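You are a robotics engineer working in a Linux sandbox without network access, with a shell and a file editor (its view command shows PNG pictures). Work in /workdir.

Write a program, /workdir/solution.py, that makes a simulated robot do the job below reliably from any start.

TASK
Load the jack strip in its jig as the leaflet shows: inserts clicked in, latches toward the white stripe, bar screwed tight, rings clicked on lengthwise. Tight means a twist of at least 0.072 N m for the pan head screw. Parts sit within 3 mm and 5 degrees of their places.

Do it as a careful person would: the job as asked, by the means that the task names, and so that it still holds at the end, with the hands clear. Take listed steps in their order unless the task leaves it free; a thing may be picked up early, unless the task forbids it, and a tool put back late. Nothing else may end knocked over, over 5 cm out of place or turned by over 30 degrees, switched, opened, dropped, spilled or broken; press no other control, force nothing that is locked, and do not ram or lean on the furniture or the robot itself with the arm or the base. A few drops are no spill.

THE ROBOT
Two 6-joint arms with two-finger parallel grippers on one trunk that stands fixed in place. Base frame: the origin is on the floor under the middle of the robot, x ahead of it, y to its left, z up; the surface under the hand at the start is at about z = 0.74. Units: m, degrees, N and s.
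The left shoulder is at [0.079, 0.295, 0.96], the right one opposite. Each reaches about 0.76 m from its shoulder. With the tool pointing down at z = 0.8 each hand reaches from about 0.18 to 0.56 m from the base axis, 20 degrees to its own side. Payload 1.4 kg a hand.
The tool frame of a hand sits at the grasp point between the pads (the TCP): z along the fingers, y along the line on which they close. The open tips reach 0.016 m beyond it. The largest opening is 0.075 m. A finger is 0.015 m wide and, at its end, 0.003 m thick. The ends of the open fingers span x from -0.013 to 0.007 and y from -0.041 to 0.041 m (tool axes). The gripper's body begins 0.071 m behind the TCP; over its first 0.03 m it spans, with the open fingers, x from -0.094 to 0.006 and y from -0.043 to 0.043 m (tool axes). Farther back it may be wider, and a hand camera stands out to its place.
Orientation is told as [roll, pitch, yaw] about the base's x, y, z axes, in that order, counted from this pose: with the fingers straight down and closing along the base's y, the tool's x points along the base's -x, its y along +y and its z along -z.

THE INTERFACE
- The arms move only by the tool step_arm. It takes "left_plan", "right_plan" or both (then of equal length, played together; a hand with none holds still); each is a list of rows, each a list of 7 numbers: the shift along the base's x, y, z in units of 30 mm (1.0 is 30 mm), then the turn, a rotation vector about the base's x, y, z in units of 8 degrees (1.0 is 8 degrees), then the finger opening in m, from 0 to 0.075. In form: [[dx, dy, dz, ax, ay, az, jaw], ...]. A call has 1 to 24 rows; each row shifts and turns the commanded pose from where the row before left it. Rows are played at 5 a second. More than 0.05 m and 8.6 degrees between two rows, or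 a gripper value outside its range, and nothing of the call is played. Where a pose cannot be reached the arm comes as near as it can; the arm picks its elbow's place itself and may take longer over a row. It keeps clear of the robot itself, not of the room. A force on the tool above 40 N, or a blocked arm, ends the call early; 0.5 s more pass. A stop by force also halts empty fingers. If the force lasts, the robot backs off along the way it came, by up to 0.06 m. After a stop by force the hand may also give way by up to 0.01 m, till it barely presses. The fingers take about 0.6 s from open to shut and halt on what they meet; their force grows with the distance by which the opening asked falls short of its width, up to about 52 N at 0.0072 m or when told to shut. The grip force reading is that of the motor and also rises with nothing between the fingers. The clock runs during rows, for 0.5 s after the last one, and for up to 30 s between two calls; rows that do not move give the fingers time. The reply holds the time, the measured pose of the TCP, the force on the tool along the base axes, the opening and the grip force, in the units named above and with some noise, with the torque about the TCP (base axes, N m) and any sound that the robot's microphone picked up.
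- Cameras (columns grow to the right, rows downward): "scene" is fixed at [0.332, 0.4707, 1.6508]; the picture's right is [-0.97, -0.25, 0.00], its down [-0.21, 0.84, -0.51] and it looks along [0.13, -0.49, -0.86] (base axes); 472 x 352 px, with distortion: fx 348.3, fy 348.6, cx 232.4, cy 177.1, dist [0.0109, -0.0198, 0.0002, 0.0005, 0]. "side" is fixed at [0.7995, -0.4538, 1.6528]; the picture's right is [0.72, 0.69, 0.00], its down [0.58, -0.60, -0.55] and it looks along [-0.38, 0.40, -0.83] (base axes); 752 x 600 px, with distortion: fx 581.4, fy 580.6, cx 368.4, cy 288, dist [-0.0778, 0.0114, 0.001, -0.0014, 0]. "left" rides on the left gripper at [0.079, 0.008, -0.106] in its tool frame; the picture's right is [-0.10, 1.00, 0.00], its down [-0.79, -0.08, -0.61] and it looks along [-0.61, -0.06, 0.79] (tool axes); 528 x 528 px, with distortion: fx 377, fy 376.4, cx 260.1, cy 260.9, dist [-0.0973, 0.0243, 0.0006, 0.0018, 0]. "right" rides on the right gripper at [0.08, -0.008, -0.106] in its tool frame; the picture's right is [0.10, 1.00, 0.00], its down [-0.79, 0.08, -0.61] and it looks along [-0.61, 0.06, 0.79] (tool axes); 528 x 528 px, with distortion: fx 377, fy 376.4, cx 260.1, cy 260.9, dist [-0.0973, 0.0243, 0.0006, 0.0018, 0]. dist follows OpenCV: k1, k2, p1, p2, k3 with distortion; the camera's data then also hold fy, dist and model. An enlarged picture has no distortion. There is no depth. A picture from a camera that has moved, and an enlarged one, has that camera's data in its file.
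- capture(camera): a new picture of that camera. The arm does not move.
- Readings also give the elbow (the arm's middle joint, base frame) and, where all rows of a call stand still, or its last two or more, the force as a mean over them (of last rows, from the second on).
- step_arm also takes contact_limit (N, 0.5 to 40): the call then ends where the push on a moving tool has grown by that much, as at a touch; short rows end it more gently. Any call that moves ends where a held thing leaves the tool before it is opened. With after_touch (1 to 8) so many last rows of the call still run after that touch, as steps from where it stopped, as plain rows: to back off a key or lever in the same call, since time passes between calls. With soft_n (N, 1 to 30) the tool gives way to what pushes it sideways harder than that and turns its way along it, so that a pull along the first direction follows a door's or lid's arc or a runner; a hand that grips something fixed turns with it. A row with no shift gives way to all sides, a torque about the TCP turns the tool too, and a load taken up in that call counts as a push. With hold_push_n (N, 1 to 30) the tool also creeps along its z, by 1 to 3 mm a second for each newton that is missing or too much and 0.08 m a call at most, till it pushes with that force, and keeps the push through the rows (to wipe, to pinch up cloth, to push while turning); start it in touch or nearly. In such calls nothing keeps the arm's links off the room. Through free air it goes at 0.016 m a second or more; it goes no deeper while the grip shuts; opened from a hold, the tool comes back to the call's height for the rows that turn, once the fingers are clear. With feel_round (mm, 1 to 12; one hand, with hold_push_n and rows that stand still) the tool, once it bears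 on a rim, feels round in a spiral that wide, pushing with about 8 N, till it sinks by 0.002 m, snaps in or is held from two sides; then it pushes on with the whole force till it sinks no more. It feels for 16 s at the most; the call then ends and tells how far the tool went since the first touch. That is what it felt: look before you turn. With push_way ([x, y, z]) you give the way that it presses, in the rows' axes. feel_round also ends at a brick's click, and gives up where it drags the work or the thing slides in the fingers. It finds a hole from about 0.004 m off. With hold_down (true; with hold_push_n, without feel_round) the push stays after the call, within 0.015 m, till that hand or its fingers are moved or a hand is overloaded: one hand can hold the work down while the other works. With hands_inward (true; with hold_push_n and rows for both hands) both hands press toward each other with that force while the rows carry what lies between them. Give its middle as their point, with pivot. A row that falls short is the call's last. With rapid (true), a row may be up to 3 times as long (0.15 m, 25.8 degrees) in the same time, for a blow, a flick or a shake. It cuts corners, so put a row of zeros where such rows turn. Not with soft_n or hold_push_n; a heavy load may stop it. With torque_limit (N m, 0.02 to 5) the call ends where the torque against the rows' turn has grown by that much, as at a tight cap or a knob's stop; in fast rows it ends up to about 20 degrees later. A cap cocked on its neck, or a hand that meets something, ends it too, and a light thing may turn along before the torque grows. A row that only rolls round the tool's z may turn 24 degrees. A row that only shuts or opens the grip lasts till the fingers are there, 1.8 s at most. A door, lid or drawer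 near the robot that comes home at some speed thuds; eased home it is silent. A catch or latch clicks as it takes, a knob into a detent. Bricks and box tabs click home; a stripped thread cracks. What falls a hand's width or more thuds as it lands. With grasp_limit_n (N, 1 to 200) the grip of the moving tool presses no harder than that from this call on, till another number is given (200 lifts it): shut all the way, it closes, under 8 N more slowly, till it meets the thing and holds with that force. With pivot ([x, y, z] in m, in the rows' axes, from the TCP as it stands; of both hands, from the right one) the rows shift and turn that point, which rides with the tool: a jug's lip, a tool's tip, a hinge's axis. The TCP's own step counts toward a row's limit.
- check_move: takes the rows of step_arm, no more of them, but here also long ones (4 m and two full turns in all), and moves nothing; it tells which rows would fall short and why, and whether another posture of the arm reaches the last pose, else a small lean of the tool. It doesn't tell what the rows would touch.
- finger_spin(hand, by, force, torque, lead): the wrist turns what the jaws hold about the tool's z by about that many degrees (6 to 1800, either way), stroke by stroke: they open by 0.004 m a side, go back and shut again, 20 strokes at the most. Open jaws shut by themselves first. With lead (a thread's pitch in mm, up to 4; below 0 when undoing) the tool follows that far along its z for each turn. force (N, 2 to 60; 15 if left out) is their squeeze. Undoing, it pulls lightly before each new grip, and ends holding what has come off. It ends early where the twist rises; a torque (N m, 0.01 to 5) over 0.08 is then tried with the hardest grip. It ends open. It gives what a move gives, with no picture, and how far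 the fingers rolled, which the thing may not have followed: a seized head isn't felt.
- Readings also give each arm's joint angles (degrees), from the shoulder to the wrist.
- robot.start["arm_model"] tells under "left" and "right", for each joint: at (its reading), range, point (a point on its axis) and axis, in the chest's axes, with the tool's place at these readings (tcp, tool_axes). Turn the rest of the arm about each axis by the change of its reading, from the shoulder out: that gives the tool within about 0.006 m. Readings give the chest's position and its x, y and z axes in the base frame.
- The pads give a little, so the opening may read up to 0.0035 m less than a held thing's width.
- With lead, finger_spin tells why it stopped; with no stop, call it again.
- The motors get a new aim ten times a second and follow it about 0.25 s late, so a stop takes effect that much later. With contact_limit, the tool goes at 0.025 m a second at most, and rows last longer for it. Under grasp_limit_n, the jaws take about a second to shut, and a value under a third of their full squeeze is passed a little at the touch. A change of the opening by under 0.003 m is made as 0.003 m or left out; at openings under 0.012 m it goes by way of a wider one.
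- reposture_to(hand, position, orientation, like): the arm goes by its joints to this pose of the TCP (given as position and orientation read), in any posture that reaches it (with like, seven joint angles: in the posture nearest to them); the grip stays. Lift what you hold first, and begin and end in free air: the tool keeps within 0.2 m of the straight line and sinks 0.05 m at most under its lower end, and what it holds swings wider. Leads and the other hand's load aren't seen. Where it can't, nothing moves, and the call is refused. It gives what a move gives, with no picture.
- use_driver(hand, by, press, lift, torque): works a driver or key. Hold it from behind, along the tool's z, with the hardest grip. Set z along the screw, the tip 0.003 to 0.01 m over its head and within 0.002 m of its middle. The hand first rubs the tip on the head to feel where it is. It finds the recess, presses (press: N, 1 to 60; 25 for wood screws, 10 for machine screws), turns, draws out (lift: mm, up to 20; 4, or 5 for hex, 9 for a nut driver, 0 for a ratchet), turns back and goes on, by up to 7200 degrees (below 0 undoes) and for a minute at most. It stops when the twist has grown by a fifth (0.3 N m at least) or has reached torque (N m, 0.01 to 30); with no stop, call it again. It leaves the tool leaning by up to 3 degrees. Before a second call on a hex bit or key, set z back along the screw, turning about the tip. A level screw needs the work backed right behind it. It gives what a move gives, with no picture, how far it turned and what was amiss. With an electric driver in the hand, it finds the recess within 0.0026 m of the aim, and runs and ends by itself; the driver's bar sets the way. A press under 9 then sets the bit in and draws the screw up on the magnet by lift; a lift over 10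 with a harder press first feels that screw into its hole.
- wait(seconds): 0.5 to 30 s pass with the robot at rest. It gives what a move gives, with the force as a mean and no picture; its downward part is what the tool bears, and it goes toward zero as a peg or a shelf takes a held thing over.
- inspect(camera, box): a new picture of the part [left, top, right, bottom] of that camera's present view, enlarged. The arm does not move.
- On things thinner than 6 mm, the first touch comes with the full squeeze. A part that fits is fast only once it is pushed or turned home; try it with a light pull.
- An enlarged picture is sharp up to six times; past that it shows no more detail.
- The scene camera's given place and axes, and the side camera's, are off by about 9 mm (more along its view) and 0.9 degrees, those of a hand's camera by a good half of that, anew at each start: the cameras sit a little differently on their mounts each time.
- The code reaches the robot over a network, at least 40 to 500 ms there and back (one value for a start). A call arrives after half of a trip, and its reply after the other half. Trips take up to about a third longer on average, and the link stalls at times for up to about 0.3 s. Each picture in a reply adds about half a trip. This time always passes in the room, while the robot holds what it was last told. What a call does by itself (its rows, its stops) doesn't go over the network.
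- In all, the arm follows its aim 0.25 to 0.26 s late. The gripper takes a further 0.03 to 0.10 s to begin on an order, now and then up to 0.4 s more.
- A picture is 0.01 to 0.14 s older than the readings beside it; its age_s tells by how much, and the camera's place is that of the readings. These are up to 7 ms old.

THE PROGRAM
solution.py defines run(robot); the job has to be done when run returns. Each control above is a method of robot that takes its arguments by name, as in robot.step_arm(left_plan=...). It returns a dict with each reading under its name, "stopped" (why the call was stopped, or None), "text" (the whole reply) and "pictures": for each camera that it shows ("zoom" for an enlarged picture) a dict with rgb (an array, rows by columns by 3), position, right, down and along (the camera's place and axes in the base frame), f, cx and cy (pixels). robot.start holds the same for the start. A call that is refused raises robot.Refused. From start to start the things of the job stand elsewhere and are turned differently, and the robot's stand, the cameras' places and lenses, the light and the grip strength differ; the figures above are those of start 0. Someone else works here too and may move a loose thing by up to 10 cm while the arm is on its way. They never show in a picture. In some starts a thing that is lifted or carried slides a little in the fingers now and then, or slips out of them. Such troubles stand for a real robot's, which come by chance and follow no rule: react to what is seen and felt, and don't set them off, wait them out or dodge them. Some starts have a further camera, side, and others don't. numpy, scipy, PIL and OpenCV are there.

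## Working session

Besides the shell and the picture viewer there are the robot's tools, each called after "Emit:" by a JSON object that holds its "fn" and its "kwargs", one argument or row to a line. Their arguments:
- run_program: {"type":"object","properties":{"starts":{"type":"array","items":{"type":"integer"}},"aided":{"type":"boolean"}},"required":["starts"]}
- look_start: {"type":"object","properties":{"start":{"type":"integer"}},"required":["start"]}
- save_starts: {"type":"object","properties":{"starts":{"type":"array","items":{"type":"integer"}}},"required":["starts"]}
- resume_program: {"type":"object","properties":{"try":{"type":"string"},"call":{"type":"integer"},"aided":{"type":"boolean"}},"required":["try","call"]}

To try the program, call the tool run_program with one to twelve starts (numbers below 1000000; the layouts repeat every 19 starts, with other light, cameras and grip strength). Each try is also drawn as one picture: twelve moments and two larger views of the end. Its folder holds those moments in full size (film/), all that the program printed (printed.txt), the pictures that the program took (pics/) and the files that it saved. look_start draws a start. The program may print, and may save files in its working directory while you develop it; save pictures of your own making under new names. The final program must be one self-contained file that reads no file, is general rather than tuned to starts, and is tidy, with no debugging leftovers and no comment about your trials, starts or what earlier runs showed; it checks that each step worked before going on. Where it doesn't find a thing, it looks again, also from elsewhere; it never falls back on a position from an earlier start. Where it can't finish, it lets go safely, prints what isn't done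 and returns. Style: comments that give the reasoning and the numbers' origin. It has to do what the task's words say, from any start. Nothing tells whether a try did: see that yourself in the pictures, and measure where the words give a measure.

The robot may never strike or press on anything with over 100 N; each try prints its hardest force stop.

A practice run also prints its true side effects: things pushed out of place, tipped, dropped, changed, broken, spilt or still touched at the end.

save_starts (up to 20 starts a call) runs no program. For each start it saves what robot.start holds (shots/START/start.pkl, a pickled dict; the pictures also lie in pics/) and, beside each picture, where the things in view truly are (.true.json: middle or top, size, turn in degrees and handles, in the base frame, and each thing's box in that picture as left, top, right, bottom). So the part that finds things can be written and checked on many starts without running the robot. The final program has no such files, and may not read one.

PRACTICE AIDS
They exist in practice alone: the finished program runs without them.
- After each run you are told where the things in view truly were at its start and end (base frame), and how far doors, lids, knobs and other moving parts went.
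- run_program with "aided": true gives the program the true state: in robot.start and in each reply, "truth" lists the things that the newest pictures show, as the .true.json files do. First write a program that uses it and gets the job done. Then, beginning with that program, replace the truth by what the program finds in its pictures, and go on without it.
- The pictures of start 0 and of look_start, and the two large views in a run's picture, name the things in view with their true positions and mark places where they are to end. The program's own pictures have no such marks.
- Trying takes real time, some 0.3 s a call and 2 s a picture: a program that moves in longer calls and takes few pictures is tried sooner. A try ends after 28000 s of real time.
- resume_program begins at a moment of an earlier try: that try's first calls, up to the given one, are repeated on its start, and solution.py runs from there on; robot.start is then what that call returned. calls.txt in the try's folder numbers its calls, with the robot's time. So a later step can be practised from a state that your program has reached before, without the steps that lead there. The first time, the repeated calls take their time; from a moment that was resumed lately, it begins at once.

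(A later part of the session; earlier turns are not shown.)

```bash
cd /workdir && cat src/85_hands.py
```

```text
# ---------------------------------------------------------------------------
# Handling: picking up, lining up, setting down
# ---------------------------------------------------------------------------

PAD_GIVE = 4.2 * MM  # the opening reads up to 3.5 mm less than a held thing's width
HEAD = 9 * MM        # the width of a screw's head
IN_HOLE = spread((0.4, 0.4, 1), (8, 8, 1))   # how loose a screw stands in a hole


def along_axes(frame, deviations):
    """The covariance for standard deviations along and about a frame's axes."""
    axes = np.kron(np.eye(2), frame[:3, :3])
    return axes @ np.diag(deviations ** 2) @ axes.T


def pieces_of(things, origin):
    """The pieces of several things, as seen from one frame."""
    return [Piece(carry(inverse(origin) @ frame, piece.points) / MM, PAINTS[piece.paint])
            for shape, frame in things for piece in shape.pieces]


def settled(picture, thing, guess, loose, others):
    """The best of several fits that start along the line on which a picture tells the least."""
    way = guess[:3, 1] if thing.kind == "bar" else unit(guess[:3, 3] - picture.eye)
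    return max((Fit(picture, thing.shape, shift(*step * MM * way) @ guess, loose, others, (12, 6, 3))
                for step in (-4, -2, 0, 2, 4)), key=lambda fit: fit.score)


def leaning(picture, thing, guess, degrees, loose, others):
    """The best fit of a thing that may lean any way by some degrees and be 4 mm off."""
    steps = np.radians(np.linspace(-degrees, degrees, 5))
    guesses = [guess @ pose(turn([about_x, about_y, 0])) for about_x in steps for about_y in steps]
    return best_fit(picture, thing.shape, guesses, picture.span(guess[:3, 3], 4 * MM), loose, others, tries=5)


def between_pads(picture, thing, tool, hold, others):
    """The likeliest fit of a thing that was last known to be held so."""
    guess, round_ = tool @ hold, thing.kind == "screw"
    loose = along_axes(tool, spread((2, 0.7, 2), 6 if round_ else (2, 4, 2)))
    if thing.kind == "bar":   # the flat pads tell the roll of so thin a thing better than pictures do
        loose = along_axes(guess, spread((0.7, 2, 2), (4, 0.05, 2)))
    slid = slide(picture, thing.shape, guess, picture.span(guess[:3, 3], 8 * MM), others)[0]
    fits = [settled(picture, thing, start, loose, others) for start in (guess, slid)]
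    if max(fit.score for fit in fits) < 0.55 and thing.kind != "bar":
        fits.append(leaning(picture, thing, guess, 14, loose, others))
    # Flat faces seldom swivel, and a false swivel of 14 degrees can gain 0.1 by hiding faint edges.
    per_radian = 0.1 if round_ else 0.5
    return max(fits, key=lambda fit: fit.score - per_radian * np.linalg.norm(gap(fit.frame, guess)[3:]))


class Hands(Bench):
    # --- close looks

    def close_up(self, arm, thing, extra):
        if self.held:
            self.check_grip(self.busy)
            self.held.frame = self.busy.tool @ self.hold
        picture = arm.look(thing.middle, thing.shape.size + extra)
        if arm is self.watcher:
            picture.blinds.append((make_hand(self.busy.opening), self.busy.tool))
        return picture

    def tie(self, arm, thing, extra=0.06):
        """Ties the arm to the strip by a picture of what is round a thing. Returns that picture."""
        picture, shape = self.close_up(arm, thing, extra), self.strip.shape
        # The strip's play in its jig looks like a roll of a degree or more, so the calibration's roll is kept.
        others, loose = self.others(self.strip), spread(3, (0.3, 0.02, 0.3))
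        fit = Fit(picture, shape, np.eye(4), loose, others, (24, 10, 4))
        if fit.score < CLEAR:
            wider = best_fit(picture, shape, [np.eye(4)], picture.span(thing.middle, 8 * MM), loose, others)
            fit = max(fit, wider, key=lambda fit: fit.score)
        # The long edges match anywhere along the strip, so the short ones get their chance further on.
        fit = max([fit] + [Fit(picture, shape, np.eye(4), loose, others, start=fit.frame @ shift(y=along * MM))
                           for along in (-7, -3, 3, 7)],
                  key=lambda fit: fit.score - 3 * abs(fit.frame[1, 3]))
        noted('tie', picture, 'strip', fit.frame, fit.score, others, moved=str(gap(fit.frame @ thing.frame, thing.frame)[:3] * 1e3))  #DEV
        if fit.score > FAINT:
            arm.anchor(fit.frame)
            picture.camera = inverse(fit.frame) @ picture.camera
            picture.blinds = [(shape, inverse(fit.frame) @ frame) for shape, frame in picture.blinds]
            numbered(arm, DEV['pics'][picture.number]['data'], picture)  #DEV
        return picture

    def spot_holder(self, arm, holder):
        """Measures a holder and what stands in it as one: together they tell their distance much better."""
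        group = [thing for thing in self.things if holder in (thing, thing.base)]
        whole = copy.copy(holder)
        whole.shape = Shape(pieces_of(group, holder.frame))
        picture, others = self.close_up(arm, holder, 0.01), self.others(*group)
        guesses = [shift(*step * MM * unit(holder.middle - picture.eye)) @ holder.frame for step in range(-12, 13, 6)]
        fit = best_fit(picture, whole.shape, guesses, picture.span(holder.middle, 12 * MM), at_rest(6, 3), others)
        fit = settled(picture, whole, fit.frame, at_rest(4, 3), others)
        noted('holder', picture, holder.kind, fit.frame, fit.score, others, moved=str(gap(fit.frame, holder.frame) * U))  #DEV
        if convincing(fit, holder):
            change = fit.frame @ inverse(holder.frame)
            for thing in group:
                thing.frame = change @ thing.frame

    def spot(self, arm, thing):
        """Measures anew a thing that should be near where it is known to be. Tells whether it is."""
        others = self.others(thing)
        if thing.base not in (None, self.strip):
            self.spot_holder(arm, thing.base)
        picture = self.tie(arm, thing) if thing.base is self.strip else None
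        if picture is None or thing.kind == "screw":
            picture = self.close_up(arm, thing, 0.01 if thing.base else min(2 * thing.shape.size, 0.06))
        if thing.kind == "bar":
            fit = settled(picture, thing, thing.frame, spread((3, 3, 1), (1, 1, 1)), others)
        elif thing.kind == "screw" and thing.base:
            fit = leaning(picture, thing, thing.frame, 12, IN_HOLE, others)
        elif thing.base:
            fit = Fit(picture, thing.shape, thing.frame, spread(0.7, 2), others, (16, 8, 4))
        else:
            loose = at_rest(4, 10, thing.askew)
            fit = best_fit(picture, thing.shape, [thing.frame], picture.span(thing.middle, 15 * MM), loose, others)
            fit = settled(picture, thing, fit.frame, loose, others)
        noted('spot', picture, thing.kind, fit.frame, fit.score, self.others(thing), moved=str(gap(fit.frame, thing.frame) * U))  #DEV
        if convincing(fit, thing):
            thing.frame = fit.frame
            self.check_latch(picture, thing)
        return convincing(fit, thing)

    def spot_bar(self, arm, bar):
        """Only a view of both ends tells where the bar's middle is."""
        self.vantage(arm, bar.middle, 0.26, (heading(bar.frame) + 90) % 180 - 90)
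        picture = self.close_up(arm, bar, 0.06)
        guesses = [bar.frame @ shift(y=along * MM) for along in (-20, -10, 0, 10, 20)]
        fit = best_fit(picture, bar.shape, guesses, 20, at_rest(4, 3), self.others(bar), tries=5)
        noted('bar', picture, 'bar', fit.frame, fit.score, self.others(bar), moved=str(gap(fit.frame, bar.frame) * U))  #DEV
        if convincing(fit, bar):
            bar.frame = fit.frame

    def see_held(self, arm, picture=None):
        """Measures how the thing sits in the fingers, where it may slide or swivel. Tells whether it was seen."""
        thing, others = self.held, self.others(self.held)
        if picture is None or thing.kind == "screw":
            picture = self.close_up(arm, thing, 0.02)
        tool = picture.camera @ inverse(arm.mount)
        fit = between_pads(picture, thing, tool, self.hold, others)
        noted('held', picture, thing.kind, fit.frame, fit.score, others, moved=str(gap(inverse(tool) @ fit.frame, self.hold) * U), at=str((inverse(tool) @ fit.frame)[:3, 3] * 1e3))  #DEV
        # The grip shows that it is there, so a faint fit will do if it lies where it was expected.
        if convincing(fit, thing) or np.linalg.norm(gap(fit.frame, tool @ self.hold)[:3]) < 10 * MM * fit.score:
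            hold = inverse(tool) @ fit.frame
            if thing.kind == "screw":   # a turn about its own axis means nothing
                hold = hold @ spin(Z, np.degrees(gap(self.hold, hold)[3:] @ hold[:3, 2]))
            self.hold = hold
        return convincing(fit, thing)

    def see_knocked(self, arm):
        """Like see_held, for a thing that a knock may have swung far round between the pads."""
        if self.see_held(arm) or self.held.kind == "bar":
            return
        thing, picture, pads = self.held, self.close_up(arm, self.held, 0.04), shift(z=10 * MM)
        guesses = [arm.tool @ pads @ spin(Y, angle) @ inverse(pads) @ self.hold for angle in range(-90, 91, 10)]
        fit = best_fit(picture, thing.shape, guesses, picture.span(thing.middle, 8 * MM),
                       along_axes(arm.tool, spread((3, 0.7, 3), (2, 8, 2))), self.others(thing), tries=6)
        noted('knocked', picture, thing.kind, fit.frame, fit.score, self.others(thing), moved=str(gap(inverse(arm.tool) @ fit.frame, self.hold) * U))  #DEV
        if fit.score > GOOD:
            self.hold = inverse(arm.tool) @ fit.frame

    def side_view(self, thing):
        """A hand's own camera looks along the bar and the rings, and so tells their place along the strip
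        only to 3 mm. This is their fit in a picture by the other hand, which sees them from the side."""
        picture = self.tie(self.watch(thing.middle), thing, max(0.2 - thing.shape.size, 0.02))
        loose = along_axes(spin(Z, yaw_of(self.busy.tool)), spread((3, 0.15, 2), (0.05, 2, 0.2)))
        fit = max((Fit(picture, thing.shape, thing.frame, loose, self.others(thing), (12, 6, 3),
                       shift(y=along * MM) @ thing.frame) for along in (-6, -3, 0, 3, 6)), key=lambda fit: fit.score)
        noted('side', picture, thing.kind, fit.frame, fit.score, self.others(thing), moved=str(gap(fit.frame, thing.frame) * U))  #DEV
        return fit

    # --- picking up

    def read_latch(self, arm, insert):
        """The latch shows best from the insert's sides."""
        for side in (0, 180):
            self.vantage(arm, insert.middle, 0.17, (heading(insert.frame) + side + 270) % 360 - 180)
            self.spot(arm, insert)

    def hover(self, thing, route):
        """Brings the best hand over a thing and measures it from there. Returns the arm, the grip and its width."""
        for attempt in range(4):   # a close look may change the best grip
            cost, arm, tool, width = route.taking(thing.frame)
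            log('take', thing.kind, cost, arm.side, width * 1e3, Rotation.from_matrix(tool[:3, :3] @ FINGERS_DOWN).as_euler('xyz', degrees=True).round())  #DEV
            if np.isinf(cost):
                raise Trouble("no hand can get a grip on it")
            grip = inverse(thing.frame) @ tool
            if thing.kind == "bar":
                self.spot_bar(arm, thing)
                tool = thing.frame @ grip
            self.travel(arm, shift(z=HOVER) @ tool, jaw=width + 2 * ROOMY)
            toppled = thing.kind == "screw" and thing.base is self.strip   # just measured, from better sides
            if not self.spot(arm, thing) and not toppled:
                self.lose(thing, "it is no longer where it was seen")
            if thing.kind in INSERT_TOPS and thing.sure < 1.5 and not attempt:   # a clear look gives 3 to 5
                self.read_latch(arm, thing)
            elif np.linalg.norm(gap(thing.frame @ grip, tool)[3:]) < 0.3 and arm.reaches([thing.frame @ grip], 0):
                return arm, grip, width
        raise Trouble("it can't be made out well enough")

    def pick(self, thing, route):
        """Takes a thing and lifts it."""
        arm, grip, width = self.hover(thing, route)
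        tool = thing.frame @ grip
        arm.move(shift(z=10 * MM) @ tool, pace=10)
        arm.correct(tool, pace=5)
        arm.settle(tool, (1.5, 0.8, 1.0) if thing.base else (2.0, 2.0, 1.5))
        if thing.kind == "screw" and thing.base:
            tool = self.pinch_head(arm, thing, tool)
        else:
            self.pinch(arm, tool, width)
        thing.base = None
        self.held, self.width = thing, width
        self.hold = self.squeezed(inverse(arm.tool) @ thing.frame, inverse(grip))
        arm.move(shift(z=HOVER) @ tool, pace=6)
        self.see_held(arm)

    def pinch_head(self, arm, screw, tool):
        """Jaws that shut 1 mm off its middle tip a standing screw by 7 degrees, and the joints' play is more than
        that. It stays so between the pads, and a hand that leans to make up for it meets the pocket's rim early."""
        toppled = screw.base is self.strip
        for attempt in range(5):
            if attempt:
                arm.grip(HEAD + 2 * ROOMY, rest=2)
            tool = self.centre_on(arm, screw, tool, HEAD_MIDDLE * toppled)   # over its tip, the jaws push it upright
            self.pinch(arm, tool, HEAD)
            if toppled or abs(self.see_screw(arm, screw)[:3, 2] @ arm.tool[:3, 1]) < np.radians(5 + attempt):
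                break
        return tool

    def centre_on(self, arm, screw, tool, point):
        """Brings the middle of the jaws over a point of a screw. Returns the tool's frame there."""
        for _ in range(8):
            if gap(arm.tool, arm.aim)[2] > 2.5 * MM:   # more lag than in free air: the pads bear on wood, and stick
                tool = shift(z=gap(arm.tool, tool)[2] + 0.5 * MM) @ tool
                log('RELAX')  #DEV
                arm.move(tool, pace=5)
            tool = tool @ shift(y=carry(inverse(tool) @ self.see_screw(arm, screw), point)[1])
            if abs(carry(inverse(tool), arm.tool[:3, 3])[1]) < 0.4 * MM:
                break
            arm.settle(tool, (1.5, 0.4, 1.0), 2)
        return tool

    def see_screw(self, arm, screw):
        """The frame of a screw that is loose in a hole, as this posture's picture shows it."""
        picture = self.close_up(arm, screw, 0.01)
        fit = leaning(picture, screw, screw.frame, 14, IN_HOLE, self.others(screw))
        noted('head', picture, 'screw', fit.frame, fit.score, self.others(screw), at=str(carry(inverse(arm.tool) @ fit.frame, HEAD_MIDDLE) * 1e3), lean=str(np.degrees((inverse(arm.tool) @ fit.frame)[:2, 2])))  #DEV
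        return fit.frame if convincing(fit, screw) else screw.frame

    def check_grip(self, arm):
        if self.held and arm.opening < self.width - PAD_GIVE:
            self.held.frame = arm.tool @ self.hold
            self.lose(self.held, "it slipped out of the fingers")

    def lose(self, thing, why):
        self.things.remove(thing)
        self.held, self.lost = None, thing
        raise Trouble(why)

    @staticmethod
    def pinch(arm, tool, width):
        """Shuts the jaws on a width; on a small round thing more gently, by aiming only 5 mm inside it."""
        log('at grip', gap(arm.tool, tool) * U)  #DEV
        if np.linalg.norm(gap(arm.tool, tool)[:3]) > 5 * MM:
            raise Trouble("something is in the fingers' way")
        arm.grip(width - 5 * MM if width < 10 * MM else 0, rest=3)
        log('gripped', gap(arm.tool, tool) * U)  #DEV
        if not width - PAD_GIVE < arm.opening < width + 2 * MM:
            raise Trouble("the grip missed it")

    @staticmethod
    def squeezed(hold, planned):
        """The pads centre a thing and turn it flat between them; the rest of its offset stays."""
        return stepped(planned, gap(hold, planned) * (1, 0, 1, 0, 1, 0))

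    # --- putting down

    def miss(self, arm, goal, in_view=False):
        """How far the held thing is from a frame over the strip. Where it is in view, its hold is measured anew."""
        picture = self.tie(arm, self.held)
        if in_view:
            self.see_held(arm, picture)
        if self.held.kind in ("bar", "ring"):
            self.held.frame = arm.tool @ self.hold
            fit = self.side_view(self.held)
            if fit.score > FAINT:
                arm.anchor(shift(*gap(self.held.frame, fit.frame)[:3]))
                self.hold = inverse(arm.tool) @ fit.frame
        log('miss', gap(arm.tool @ self.hold, goal) * U)  #DEV
        return gap(arm.tool @ self.hold, goal)

    def line_up(self, arm, goal, within, in_view):
        """Brings the held thing to a frame over the strip."""
        for _ in range(6):
            if (abs(self.miss(arm, goal, in_view)) < within).all():
                break
            arm.correct(goal @ inverse(self.hold), pace=8)

    def offer(self, arm, target, depth):
        """Holds the thing just over a place on the strip that it enters depth deep."""
        points = np.vstack([hand_cloud(arm, arm.opening), carry(self.hold, self.held.shape.cloud(3 * MM))])
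        # The first look is from where even an error of 7 mm would touch nothing.
        high = max(6 * MM - self.ground().room([target @ inverse(self.hold)], points, [7])[0, 0], depth + 10 * MM)
        degrees = {"screw": 2.5, "bar": (0.6, 1.5, 0.4)}.get(self.held.kind, 0.8)
        arm.clicked = False
        self.travel(arm, shift(z=high) @ target @ inverse(self.hold))
        self.line_up(arm, shift(z=high) @ target, spread((1.2, 1.2, 3), degrees), True)
        arm.rise(depth + 4 * MM - high, pace=5)
        self.line_up(arm, shift(z=depth + 4 * MM) @ target, spread((0.8, 0.8, 2), degrees),
                     self.held.kind not in INSERT_TOPS)   # this low, a post or a neighbour hides an insert

    def land(self, arm, target, depth):
        """Lowers the held thing onto its hole; aiming 5 mm below the rim presses with about 7 N. Returns the miss."""
        for _ in range(3):
            arm.rise(depth - 5 * MM - gap(arm.tool @ self.hold, target)[2], pace=2)
            miss = self.miss(arm, target)
            log('over', miss * U)  #DEV
            if miss[2] < depth + 0.8 * MM or arm.clicked:
                return miss
            if miss[2] > depth + 5 * MM:
                break
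            # It can't rest above the rim. So the pictures erred where they tell the least: along the line of sight.
            frame = arm.tool @ self.hold
            sight = frame[:3, 3] - carry(arm.tool, arm.mount[:3, 3])
            self.hold = inverse(arm.tool) @ shift(*sight * (depth - miss[2]) / sight[2]) @ frame
            arm.rise(miss[2] - depth + 9 * MM, pace=3)
            self.line_up(arm, shift(z=depth + 4 * MM) @ target, spread((0.8, 0.8, 2), 2.5), False)
        raise Trouble("it landed on something")

    def lower(self, arm, target, depth, entered):
        """Lowers the held thing, and works it toward its hole till the miss passes a test. Tells whether it did."""
        miss, nudges = self.land(arm, target, depth), 0
        for _ in range(7):
            if arm.clicked or entered(miss) or nudges == 3:
                break
            way = -miss * (1, 1, 0, 0, 0, 1)
            # Beyond its hole's chamfer, friction holds a thing better than the soft arm can drag it: it has to hop.
            if not nudges and abs(miss[:2]).max() > 0.9 * MM and miss[2] > depth - 0.7 * MM:
                log('HOP')  #DEV
                aim, up = stepped(arm.aim, damped(way)), shift(z=gap(arm.tool, arm.aim)[2] + 7 * MM)
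                arm.play(arm.postures([up @ arm.aim, up @ aim, aim])[0], pace=2.5)
            else:
                arm.move(shift(z=-1.5 * MM) @ stepped(arm.aim, way), pace=1)
                nudges += 1
            miss = self.miss(arm, target)
            log('over', miss * U)  #DEV
        return arm.clicked or entered(miss)

    def set_down(self, arm, target):
        tool = target @ inverse(self.hold)
        self.travel(arm, shift(z=15 * MM) @ tool)
        arm.correct(shift(z=5 * MM) @ tool, pace=10)
        arm.correct(shift(z=-4 * MM) @ tool, pace=3)   # the soft arm presses with about 1.4 N for each millimetre
        self.let_go(arm, ROOMY)

    def let_go(self, arm, spare):
        """Opens the jaws and lifts them clear."""
        if self.held:
            self.held.frame = arm.tool @ self.hold
        self.held = None
        tool = arm.tool
        arm.grip(arm.opening + MM + 2 * spare, rest=2)
        self.back_off(arm, tool)

    @staticmethod
    def back_off(arm, tool):
        arm.correct(shift(z=4 * MM) @ tool, pace=4)
        arm.correct(shift(z=HOVER) @ tool, pace=8)
        arm.reset_aim()
```

```bash
cd /workdir && cat src/90_job.py
```

```text
# ---------------------------------------------------------------------------
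# The job
# ---------------------------------------------------------------------------

RIM = (POCKET_FLOOR + 4) * MM           # the top of the pockets that take the bar's ends
AJAR = HEAD + 2 * SNUG                  # the opening between two grips on it
SEATED = (POCKET_FLOOR + BAR_TAB) * MM  # the underside of a screw's head once it bears on the bar


class Step:
    """One part to be put in: its kind, its frame when it is home, and how deep it goes into its hole."""

    def __init__(self, name, kind, seat, depth):
        self.name, self.kind, self.seat, self.depth = name, kind, seat, depth * MM


def leaflet():
    steps = [Step(f"the {colour} insert in port {port + 1}", colour, shift(0, PORTS[port] * MM, -NOSE * MM), NOSE)
             for colour in INSERT_ORDER for port in range(10) if LOADING[port] == colour]
    steps.append(Step("the bar", "bar", shift(z=POCKET_FLOOR * MM), 4))
    ends = (("left", 1), ("right", -1))
    steps += [Step(f"the {end} screw", "screw", shift(0, s * POST * MM, THREAD * MM), SEATED / MM - THREAD)
              for end, s in ends]
    peg = (POCKET_FLOOR + BAR_HEIGHT - RING_PEG) * MM
    return steps + [Step(f"the {end} ring", "ring", shift(0, s * RING_HOLE * MM, peg) @ spin(Z, 90), RING_PEG)
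                    for end, s in ends]


class Job(Hands):
    def install(self, step):
        """Does a step, and tries again where it goes wrong."""
        put_in = {"bar": self.lay_bar, "screw": self.start_screw}.get(step.kind, self.click_in)
        misses = 0
        for attempt in range(10):
            log('STEP', step.name, attempt)  #DEV
            try:
                if attempt:
                    self.recover(step)
                misses = misses + 1 if self.held else 0
                thing = self.held or self.choose(step)
                if not thing:
                    break
                post = shift(*step.seat[:2, 3])
                if not (step.kind == "screw" and thing.base is self.strip and self.started(thing, post)):
                    target = self.fetch(thing, step.seat, regrip=misses % 4 == 3)
                    put_in(self.busy, thing, target, step.depth)
                if step.kind == "screw":
                    self.tighten(thing, post)
                thing.done = True
                return
            except self.mishaps as trouble:
                print(f"{step.name}: {trouble}")
                log('TROUBLE', trouble)  #DEV
        raise Trouble(f"gave up on {step.name}")

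    def recover(self, step):
        """Gets the hand clear and sees to the strip. If the hand is empty, something may have moved or fallen."""
        if self.busy:
            with contextlib.suppress(*self.mishaps):
                self.busy.grip(None, rest=2)
                self.check_grip(self.busy)
            if self.held:
                self.back_off(self.busy, self.busy.tool)
            else:
                self.let_go(self.busy, SNUG)
        if not self.reseat_strip() and self.held:
            return self.see_knocked(self.busy)
        lost, self.lost = self.lost, None
        if not lost or lost.base not in (None, self.strip) or not self.find(step, self.circle(lost.middle)):
            self.survey()

    def choose(self, step):
        """Places are filled from the left, so the leftmost part of a kind has the shortest way."""
        for _ in range(5):
            loose = [thing for thing in self.things if thing.kind == step.kind and not thing.done]
            if loose:
                return max(loose, key=lambda thing: (thing.base is self.strip, thing.frame[1, 3]))
            if not self.find(step, self.sweep()):
                self.survey()
        print(f"no {step.kind} part is to be seen where a hand can take it")

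    def find(self, step, stations):
        """Looks for a part that has strayed, passing over what no hand can grip, such as the holders' bolts."""
        for thing in self.search(step.kind, stations):
            if np.isfinite(self.route(thing, step.seat).taking(thing.frame)[0]):
                return True
            log('passed over')  #DEV
            self.things.remove(thing)
        return False

    def free_spot(self, ground):
        """The roomiest spot between the robot and the jig, where both hands reach."""
        spots = [(x, y, TABLE_IN_BASE) for x in (0.34, 0.3, 0.38) for y in (0, 0.04, -0.04, 0.08, -0.08)]
        return shift(*ground.roomiest(carry(self.arms[0].stand, spots))[0, :2])

    def stops(self, thing, ground):
        """Frames in which a thing can be set down on its way."""
        if thing.kind in ("ring", "screw") and lean(thing.frame) < 45:   # upright, they would only fall over
            return []
        rests = resting(thing.kind)[:None if lean(thing.frame) > 45 else 1]   # a hand turns it 90 degrees at a time
        yaws = (0,) if thing.kind == "bar" else range(0, 360, 30)
        spot = self.free_spot(ground)
        return [spot @ spin(Z, yaw) @ rest for yaw in yaws for rest in rests]

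    def route(self, thing, seat):
        for arm in self.arms:   # what was right at the last posture would only mislead the plan
            arm.anchor()
        ground = self.ground(thing)
        return Route(self.arms, ground, thing.kind, seat, self.stops(thing, ground))

    def put_aside(self):
        """Frees the hand of what it holds."""
        if self.held:
            rests = [rest @ alike for rest in resting(self.held.kind) for alike in GRIPS[self.held.kind].alike]
            tools = [rest @ inverse(self.hold) for rest in rests]
            tool = min(tools, key=lambda tool: tool[2, 2])
            if lean(tool) < 135:   # the hand can't lay it flat, so it is stood on its end
                tool = facing(0, 0)
            frame = self.free_spot(self.ground()) @ spin(Z, -yaw_of(tool)) @ pose(tool[:3, :3]) @ self.hold
            self.set_down(self.busy, shift(z=TABLE - carry(frame, self.held.shape.points)[:, 2].min()) @ frame)

    def stand_down(self):
        """Puts down what is in the hand, and takes both hands clear."""
        with contextlib.suppress(*self.mishaps):
            self.put_aside()
        for arm in self.arms * 2:   # twice, in case a move is cut short
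            try:
                self.park(arm)
            except self.mishaps:    # the fingers may be caught on something
                with contextlib.suppress(*self.mishaps):
                    self.let_go(self.busy or arm, ROOMY)

    def fetch(self, thing, seat, regrip):
        """Gets a thing into a hand in a grip that can seat it. Returns the frame that it is to have there."""
        route = self.route(thing, seat)
        for _ in range(5):
            if not self.held:
                self.pick(thing, route)
            cost, target, seated = route.leaving(self.busy, self.hold, self.width, regrip)
            if np.isinf(cost):
                self.put_aside()
                self.lose(thing, "it has to be taken in another grip")
            if seated:
                return target
            self.set_down(self.busy, target)
            if regrip:   # it may not have gone in because it was the wrong way round
                thing.sure, regrip = 0.0, False
        raise Trouble("no grip will seat it")

    def release(self, arm, thing, target, spare):
        self.let_go(arm, spare)
        thing.frame, thing.base = target, self.strip

    def confirm(self, arm, thing):
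        """Measures a thing that was let go on the strip, if need be from other sides too."""
        if not any(self.spot(viewer, thing) for viewer in itertools.chain([arm], self.circle(thing.middle))):
            self.lose(thing, "it is not where it was let go")

    # --- inserts and rings

    def click_in(self, arm, thing, target, depth):
        def entered(miss):   # past the chamfer by more than pictures err
            return miss[2] < depth - 2.7 * MM

        self.offer(arm, target, depth)
        if not self.lower(arm, target, depth, entered):
            arm.rise(7 * MM, pace=2)
            arm.feel_in(28)
            if not arm.clicked and not entered(self.miss(arm, target)):
                raise Trouble("it missed its hole")
        self.push(arm, 6)
        self.release(arm, thing, target, SNUG)   # no trial pull: the strip would only come out of its jig
        if not arm.clicked:
            self.press_home(arm, thing)
        if not arm.clicked:
            self.confirm(arm, thing)
            log('RELEASED', thing.kind, gap(thing.frame, target) * U)  #DEV
            if gap(thing.frame, target)[2] > 0.4 * MM:   # short of its catch, a part stands about 1 mm high
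                raise Trouble("it did not click")

    @staticmethod
    def push(arm, steps, steady=False):
        """Pushes down till something clicks. Each step adds about 5 N; a catch takes up to 25 N.
        The arm bends aside under this load; steady steers against that."""
        relaxed, start = arm.aim, arm.tool
        for _ in range(steps):
            step = shift(*steady * gap(start, arm.tool)[:2], -5 * MM)
            if arm.clicked or not arm.move(step @ arm.aim, pace=2, rest=1):
                break
        # A hand that eased off all the way would lift the strip by the part that has just latched.
        arm.move(shift(z=min(gap(arm.tool, relaxed)[2] - MM, 0)) @ relaxed, pace=8)

    def press_home(self, arm, thing):
        """Presses on a thing's top with shut fingers: it may have jammed in their grip, or they met its neighbour."""
        log('PRESS')  #DEV
        top, rotation = carry(thing.frame, thing.shape.points[:, 2].max() * Z), arm.tool[:3, :3]
        # The more the hand leans, the nearer to the pads' lower edge they touch; from 15 degrees on, at that edge.
        touch = pose(rotation, top) @ shift(np.clip(27 * rotation[2, 0], -7, 7) * MM, 0, -PAD * MM)
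        arm.correct(shift(z=10 * MM) @ touch, pace=5)
        arm.grip(0, rest=3)
        self.tie(arm, thing)
        arm.settle(shift(z=6 * MM) @ touch, 1.2)
        arm.rise(-6 * MM, pace=2)
        self.push(arm, 7, steady=True)   # a catch does not take a part that leans by 5 degrees
        self.back_off(arm, touch)

    # --- the bar

    def lay_bar(self, arm, bar, target, depth):
        def down(miss):   # an end that lies on its pocket's rim or chamfer is 2.5 to 4 mm high
            return miss[2] + abs(miss[3]) * POST * MM < 1.5 * MM

        self.offer(arm, target, depth)
        if not self.lower(arm, target, depth, down):
            raise Trouble("it missed its pockets")
        arm.rise(-3 * MM, pace=2)
        self.release(arm, bar, target, ROOMY)
        fit = self.side_view(bar)
        if fit.score > FAINT:
            bar.frame = fit.frame
        else:
            self.vantage(arm, bar.middle, 0.26, 0)
            self.confirm(arm, bar)
        log('RELEASED', 'bar', gap(bar.frame, target) * U)  #DEV
        if not down(gap(bar.frame, target)):
            raise Trouble("an end is not down in its pocket")
        bar.frame = target

    # --- the screws

    def start_screw(self, arm, screw, target, depth):
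        def entered(miss):
            return miss[2] < depth - 2.7 * MM and np.linalg.norm(miss[:2]) < 2 * MM

        self.offer(arm, target, depth)
        sag = gap(arm.aim, arm.tool)
        if self.lower(arm, target, depth, entered):
            arm.rise(-2 * MM, pace=2)
        else:   # the fingers may have met the pocket's rim first; a tip inside the countersink then drops in
            tip = gap(arm.tool @ self.hold, target)
            if tip[2] > depth or np.linalg.norm(tip[:2]) > 1.5 * MM:
                raise Trouble("it missed its hole")
            arm.move(stepped(shift(z=-2 * MM) @ arm.tool, sag), pace=2)   # an arm under load jumps as it lets go
        self.release(arm, screw, target, ROOMY)

    def stands(self, arm, screw, post):
        """Tells whether a screw is seen to stand in its hole; its head is then within 1.3 mm of the post's middle."""
        upright = screw.frame = shift(z=min(screw.frame[2, 3], THREAD * MM)) @ post
        if self.spot(arm, screw) and np.linalg.norm(carry(inverse(post) @ screw.frame, HEAD_MIDDLE)[:2]) < 2.5 * MM:
            return True
        screw.frame = upright
        return False

    def started(self, screw, post):
        """Tells whether a screw that was let go is in its hole. If not, it finds how it has toppled on the bar."""
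        if screw.frame[2, 3] < (THREAD - 2) * MM:   # it is two turns into its thread
            return True
        pictures = []
        for arm in self.circle(screw.middle):
            if self.stands(arm, screw, post):
                return True
            pictures.append(self.close_up(arm, screw, 0.015))
        guesses = [shift(z=SEATED + 4 * MM) @ post @ spin(Z, yaw) @ spin(Y, degrees) @ shift(*-screw.shape.middle)
                   for yaw in range(0, 360, 15) for degrees in range(25, 101, 15)]
        score, screw.frame = common_fit(pictures, screw.shape, guesses, (8, 8, 2), self.others(screw))
        noted('toppled', pictures[0], 'screw', screw.frame, score, self.others(screw))  #DEV
        if score < GOOD:
            self.lose(screw, "it fell out of its hole")
        return False

    def stroke_yaws(self, post):
        """The arm and the yaws, clockwise, of the longest stroke that an upright hand can make over a post.
        The camera faces the strip's middle, so that the fingers' sloping backs stay clear of the bar."""
        yaws, strokes = np.sort(np.arange(25, 160, 5) * np.sign(post[1, 3]))[::-1], []
        for arm in self.arms:
            fine = [arm.reaches([over(post, yaw, RIM + rise) for rise in (0, 10 * MM)], 2) for yaw in yaws]
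            strokes.append((arm, yaws[fine]))
        arm, yaws = max(strokes, key=lambda stroke: len(stroke[1]))
        if len(yaws) < 4:
            raise Trouble("no hand can turn it")
        return arm, yaws

    @staticmethod
    def swing(arm, post, yaw, tips, dip=0, **options):
        """Turns the upright hand about a post. On its way it aims lower by dip."""
        yaws = np.degrees(eased(*np.radians([[yaw_of(arm.tool)], [yaw]]), 5))[:, 0]
        way = [over(post, between, tips - dip) for between in yaws] + [over(post, yaw, tips)]
        return arm.play(arm.postures(way)[0], pace=20, **options)

    def stroke(self, arm, post, yaws, tips, jaw, twist):
        """Turns the open hand back, pinches the head with the pads' ends at a height, turns it clockwise till
        it resists with a twist, and opens again. Returns "turned", "resisted", "empty" or "failed"."""
        if not self.swing(arm, post, yaws[0], tips + 2.5 * MM, jaw=AJAR):
            return "failed"
        start = over(post, yaws[0], tips)
        arm.settle(start, (2, 1.5, 0.6), 5)
        miss = gap(arm.tool, start)[:3]
        log('stroke', gap(arm.tool, start) * U, tips * 1e3)  #DEV
        if np.linalg.norm(miss) > 3.5 * MM:
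            return "failed"
        smooth = arm.grip(jaw, rest=3)
        if arm.opening > HEAD - PAD_GIVE:   # it bears down a little, since a hand that wobbles up lifts the strip
            smooth &= self.swing(arm, post, yaws[-1], tips + min(miss[2], 0), 2 * MM, torque_limit=twist)
        log('turned', gap(arm.tool, over(post, yaws[-1], tips)) * U)  #DEV
        gripped, resisted = arm.opening > HEAD - PAD_GIVE, "torque" in (arm.reply["stopped"] or "")
        smooth &= arm.grip(AJAR, rest=2)
        return "empty" if not gripped else "resisted" if resisted else "turned" if smooth else "failed"

    def measure_head(self, arm, screw, post, yaw):
        """Lifts the hand clear and measures how high the screw stands. Returns the sight of its cross."""
        clear = over(post, yaw, RIM + 14 * MM)
        way = gap(clear, arm.tool)
        if self.busy is arm and np.linalg.norm(way[:2]) < 20 * MM and lean(arm.tool) > 174:
            arm.correct(shift(z=way[2]) @ arm.tool, pace=5)
            self.swing(arm, post, yaw, RIM + 14 * MM, jaw=AJAR)
        else:
            self.travel(arm, clear, jaw=AJAR)
        arm.reset_aim()
        if not self.stands(arm, screw, post):
            if not self.started(screw, post):
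                raise Trouble("it toppled")
            self.travel(arm, clear, jaw=AJAR)
            self.tie(arm, screw)
        cross = see_cross(self.close_up(arm, screw, 0.01), screw.frame)
        screw.frame = shift(z=np.clip(screw.frame[2, 3], SEATED - SCREW_SHANK * MM, THREAD * MM)) @ post
        log('NECK', screw.frame[2, 3] * 1e3 + SCREW_SHANK)  #DEV
        return cross

    def tighten(self, screw, post):
        """The leaflet shows no tool, and the fingers can twist a head with about 0.16 N m before they slip."""
        arm, yaws = self.stroke_yaws(post)
        turned, result = 0, None
        crosses = []   # how the head looked after each of the latest strokes, as long as they all met resistance
        for _ in range(45):
            cross = self.measure_head(arm, screw, post, crosswise(yaws))
            neck = screw.frame[2, 3] + SCREW_SHANK * MM
            if result == "resisted":
                crosses.append(cross)
            if len(crosses) == 3:
                # Friction can stop a stroke too, but then the head has gone along by 20 degrees or more.
                log('CROSS', *map(turn_between, crosses, crosses[1:]))  #DEV
                seated = neck < SEATED + 1.8 * MM and max(map(turn_between, crosses, crosses[1:])) < 12
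                if not self.reseat_strip() and seated:
                    return
                result, crosses = None, crosses[1:]
                continue
            tips = max(neck - MM, RIM + 0.6 * MM)
            arm.correct(over(post, crosswise(yaws), tips + 3 * MM), pace=4)
            for _ in range(5):
                # The grip is gentle till the thread has caught. Tight is 0.072 N m; the third twist adds a margin.
                result = self.stroke(arm, post, yaws, tips, HEAD - 5 * MM if turned < 360 and not crosses else 0,
                                     0.09 if len(crosses) < 2 else 0.12)
                log('RESULT', result)  #DEV
                if result != "turned":
                    break
                turned, crosses = turned + yaws[0] - yaws[-1], []
            if result in ("empty", "failed"):
                self.back_off(arm, arm.tool)
                self.reseat_strip()
            if turned > 4000:   # 4.8 mm of thread at a pitch of 0.8 mm take 2160 degrees
                break
        raise Trouble("it does not get tight")

    # --- the strip

    def see_strip(self):
        """The strip's frame in its jig: down in the nest, or on the nest's rim with one end, one side or both."""
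        arm, home, up = self.busy or self.arms[0], np.eye(4), shift(z=NEST / 2 * MM)
        perches = [home, up @ up] + [up @ pose(turn(s * NEST / lever * axis))
                                     for axis, lever in ((X, 240), (Y, 44)) for s in (-1, 1)]
        mounted = [thing for thing in self.things if thing.base is self.strip]
        loaded, others = Shape(SHAPES["plate"].pieces + pieces_of(mounted, home)), self.others(self.strip, *mounted)
        self.travel(arm, side_on(arm, home[:3, 3]))
        picture = self.tie(arm, self.strip, -0.06)
        jig = best_fit(picture, SHAPES["jig"], [home], picture.span(home[:3, 3], 8 * MM), spread(4, 0.3),
                       others + [(loaded, home)]).frame
        fit = max((Fit(picture, loaded, jig @ perch, spread((2, 2, 0.3), (0.1, 1, 1)), others + [(SHAPES["jig"], jig)],
                       (16, 8, 4)) for perch in perches), key=lambda fit: fit.score)
        noted('perch', picture, 'plate', fit.frame, fit.score, mounted + others, inside=str(gap(inverse(jig) @ fit.frame, home) * U))  #DEV
        return inverse(jig) @ fit.frame if fit.score > 0.3 else home

    def reseat_strip(self):
        """A hand that catches on the loose strip may lift it out of its nest. Tells whether it had to be put back."""
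        for attempt in range(5):
            strip = self.see_strip()
            strays = [(post, gap(strip @ post, post)) for post in (shift(y=POST * MM), shift(y=-POST * MM))]
            raised = [(post, stray) for post, stray in strays if stray[2] > NEST / 3 * MM]
            if not raised:
                return attempt > 0
            self.put_aside()
            for post, stray in raised:
                log('RESEAT', post[1, 3], stray * U)  #DEV
                self.shove_in(post, abs(stray[1]))
        raise Trouble("the strip will not go back into its jig")

    def shove_in(self, post, overhang):
        """Shoves a raised end of the strip inward and then to both sides: it drops in as it passes the nest.
        A grip would not do, as it would lever the other end out."""
        def visit(tips, *places):
            for across, outward in places:
                frame = shift(across * MM, outward * MM * np.sign(post[1, 3])) @ over(post, crosswise(yaws), tips)
                arm.settle(frame, (1, 1, 0.7), 3)

        arm, yaws = self.stroke_yaws(post)
        far = 32 + overhang / MM   # the fingers' fronts meet the post when the tool is 18 mm from its middle
        self.travel(arm, shift(y=far * MM * np.sign(post[1, 3])) @ over(post, crosswise(yaws), RIM + 15 * MM), jaw=0)
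        visit(RIM - 6 * MM, (0, far), (0, 12), (0, 31))
        # The sides are shoved from just over the nest's rim, so as to miss the strip once it is down.
        arm.rise(-RIM - MM, pace=4)
        tips = arm.tool[2, 3] + (2.5 - PAD) * MM
        log('rim at', arm.tool[2, 3] * 1e3 - PAD)  #DEV
        astride = (52 + 16 * abs(arm.tool[1, 1])) / abs(arm.tool[0, 1]) * MM   # 4 mm off each side, also at a slant
        arm.rise(9 * MM, pace=4)
        for jaw, places in ((astride + 12 * MM, [(0, 4)]), (astride, [(8, 4), (-8, 4), (0, 4)])):
            arm.grip(jaw, rest=3)
            visit(tips, *places)
        self.back_off(arm, arm.tool)


def see_cross(picture, screw):
    """How the brightness changes, degree by degree, round the far wall of a head's recess: a cone with four slots."""
    top = carry(screw, (SCREW_SHANK + SCREW_HEAD) * MM * Z)
    sight = top - picture.eye
    radii, angles = np.meshgrid(np.linspace(2, 2.6, 4), np.arctan2(sight[1], sight[0]) + np.radians(np.arange(-90, 91)))
    wall = top + np.dstack([radii * np.cos(angles), radii * np.sin(angles), 0.9 * (radii - RECESS)]) * MM
    return np.diff(cv2.GaussianBlur(picture.sample(picture.pixels(wall))[..., 0], (0, 0), 2).mean(1))


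def turn_between(before, after):
    """The degrees between two sights of a cross, which looks the same every quarter turn."""
    likeness = np.correlate(before, after, "full")
    degrees = np.bincount((np.arange(len(likeness)) - len(before) + 1) % 90, likeness).argmax()
    return min(degrees, 90 - degrees)


def crosswise(yaws):
    """The yaw at which the jaws close most nearly across the strip."""
    return yaws[abs(abs(yaws) - 90).argmin()]


def over(post, yaw, tips):
    """The frame of an upright hand whose pads end at a height over a post."""
    return shift(z=tips + PAD * MM) @ post @ facing(yaw, 0)
```

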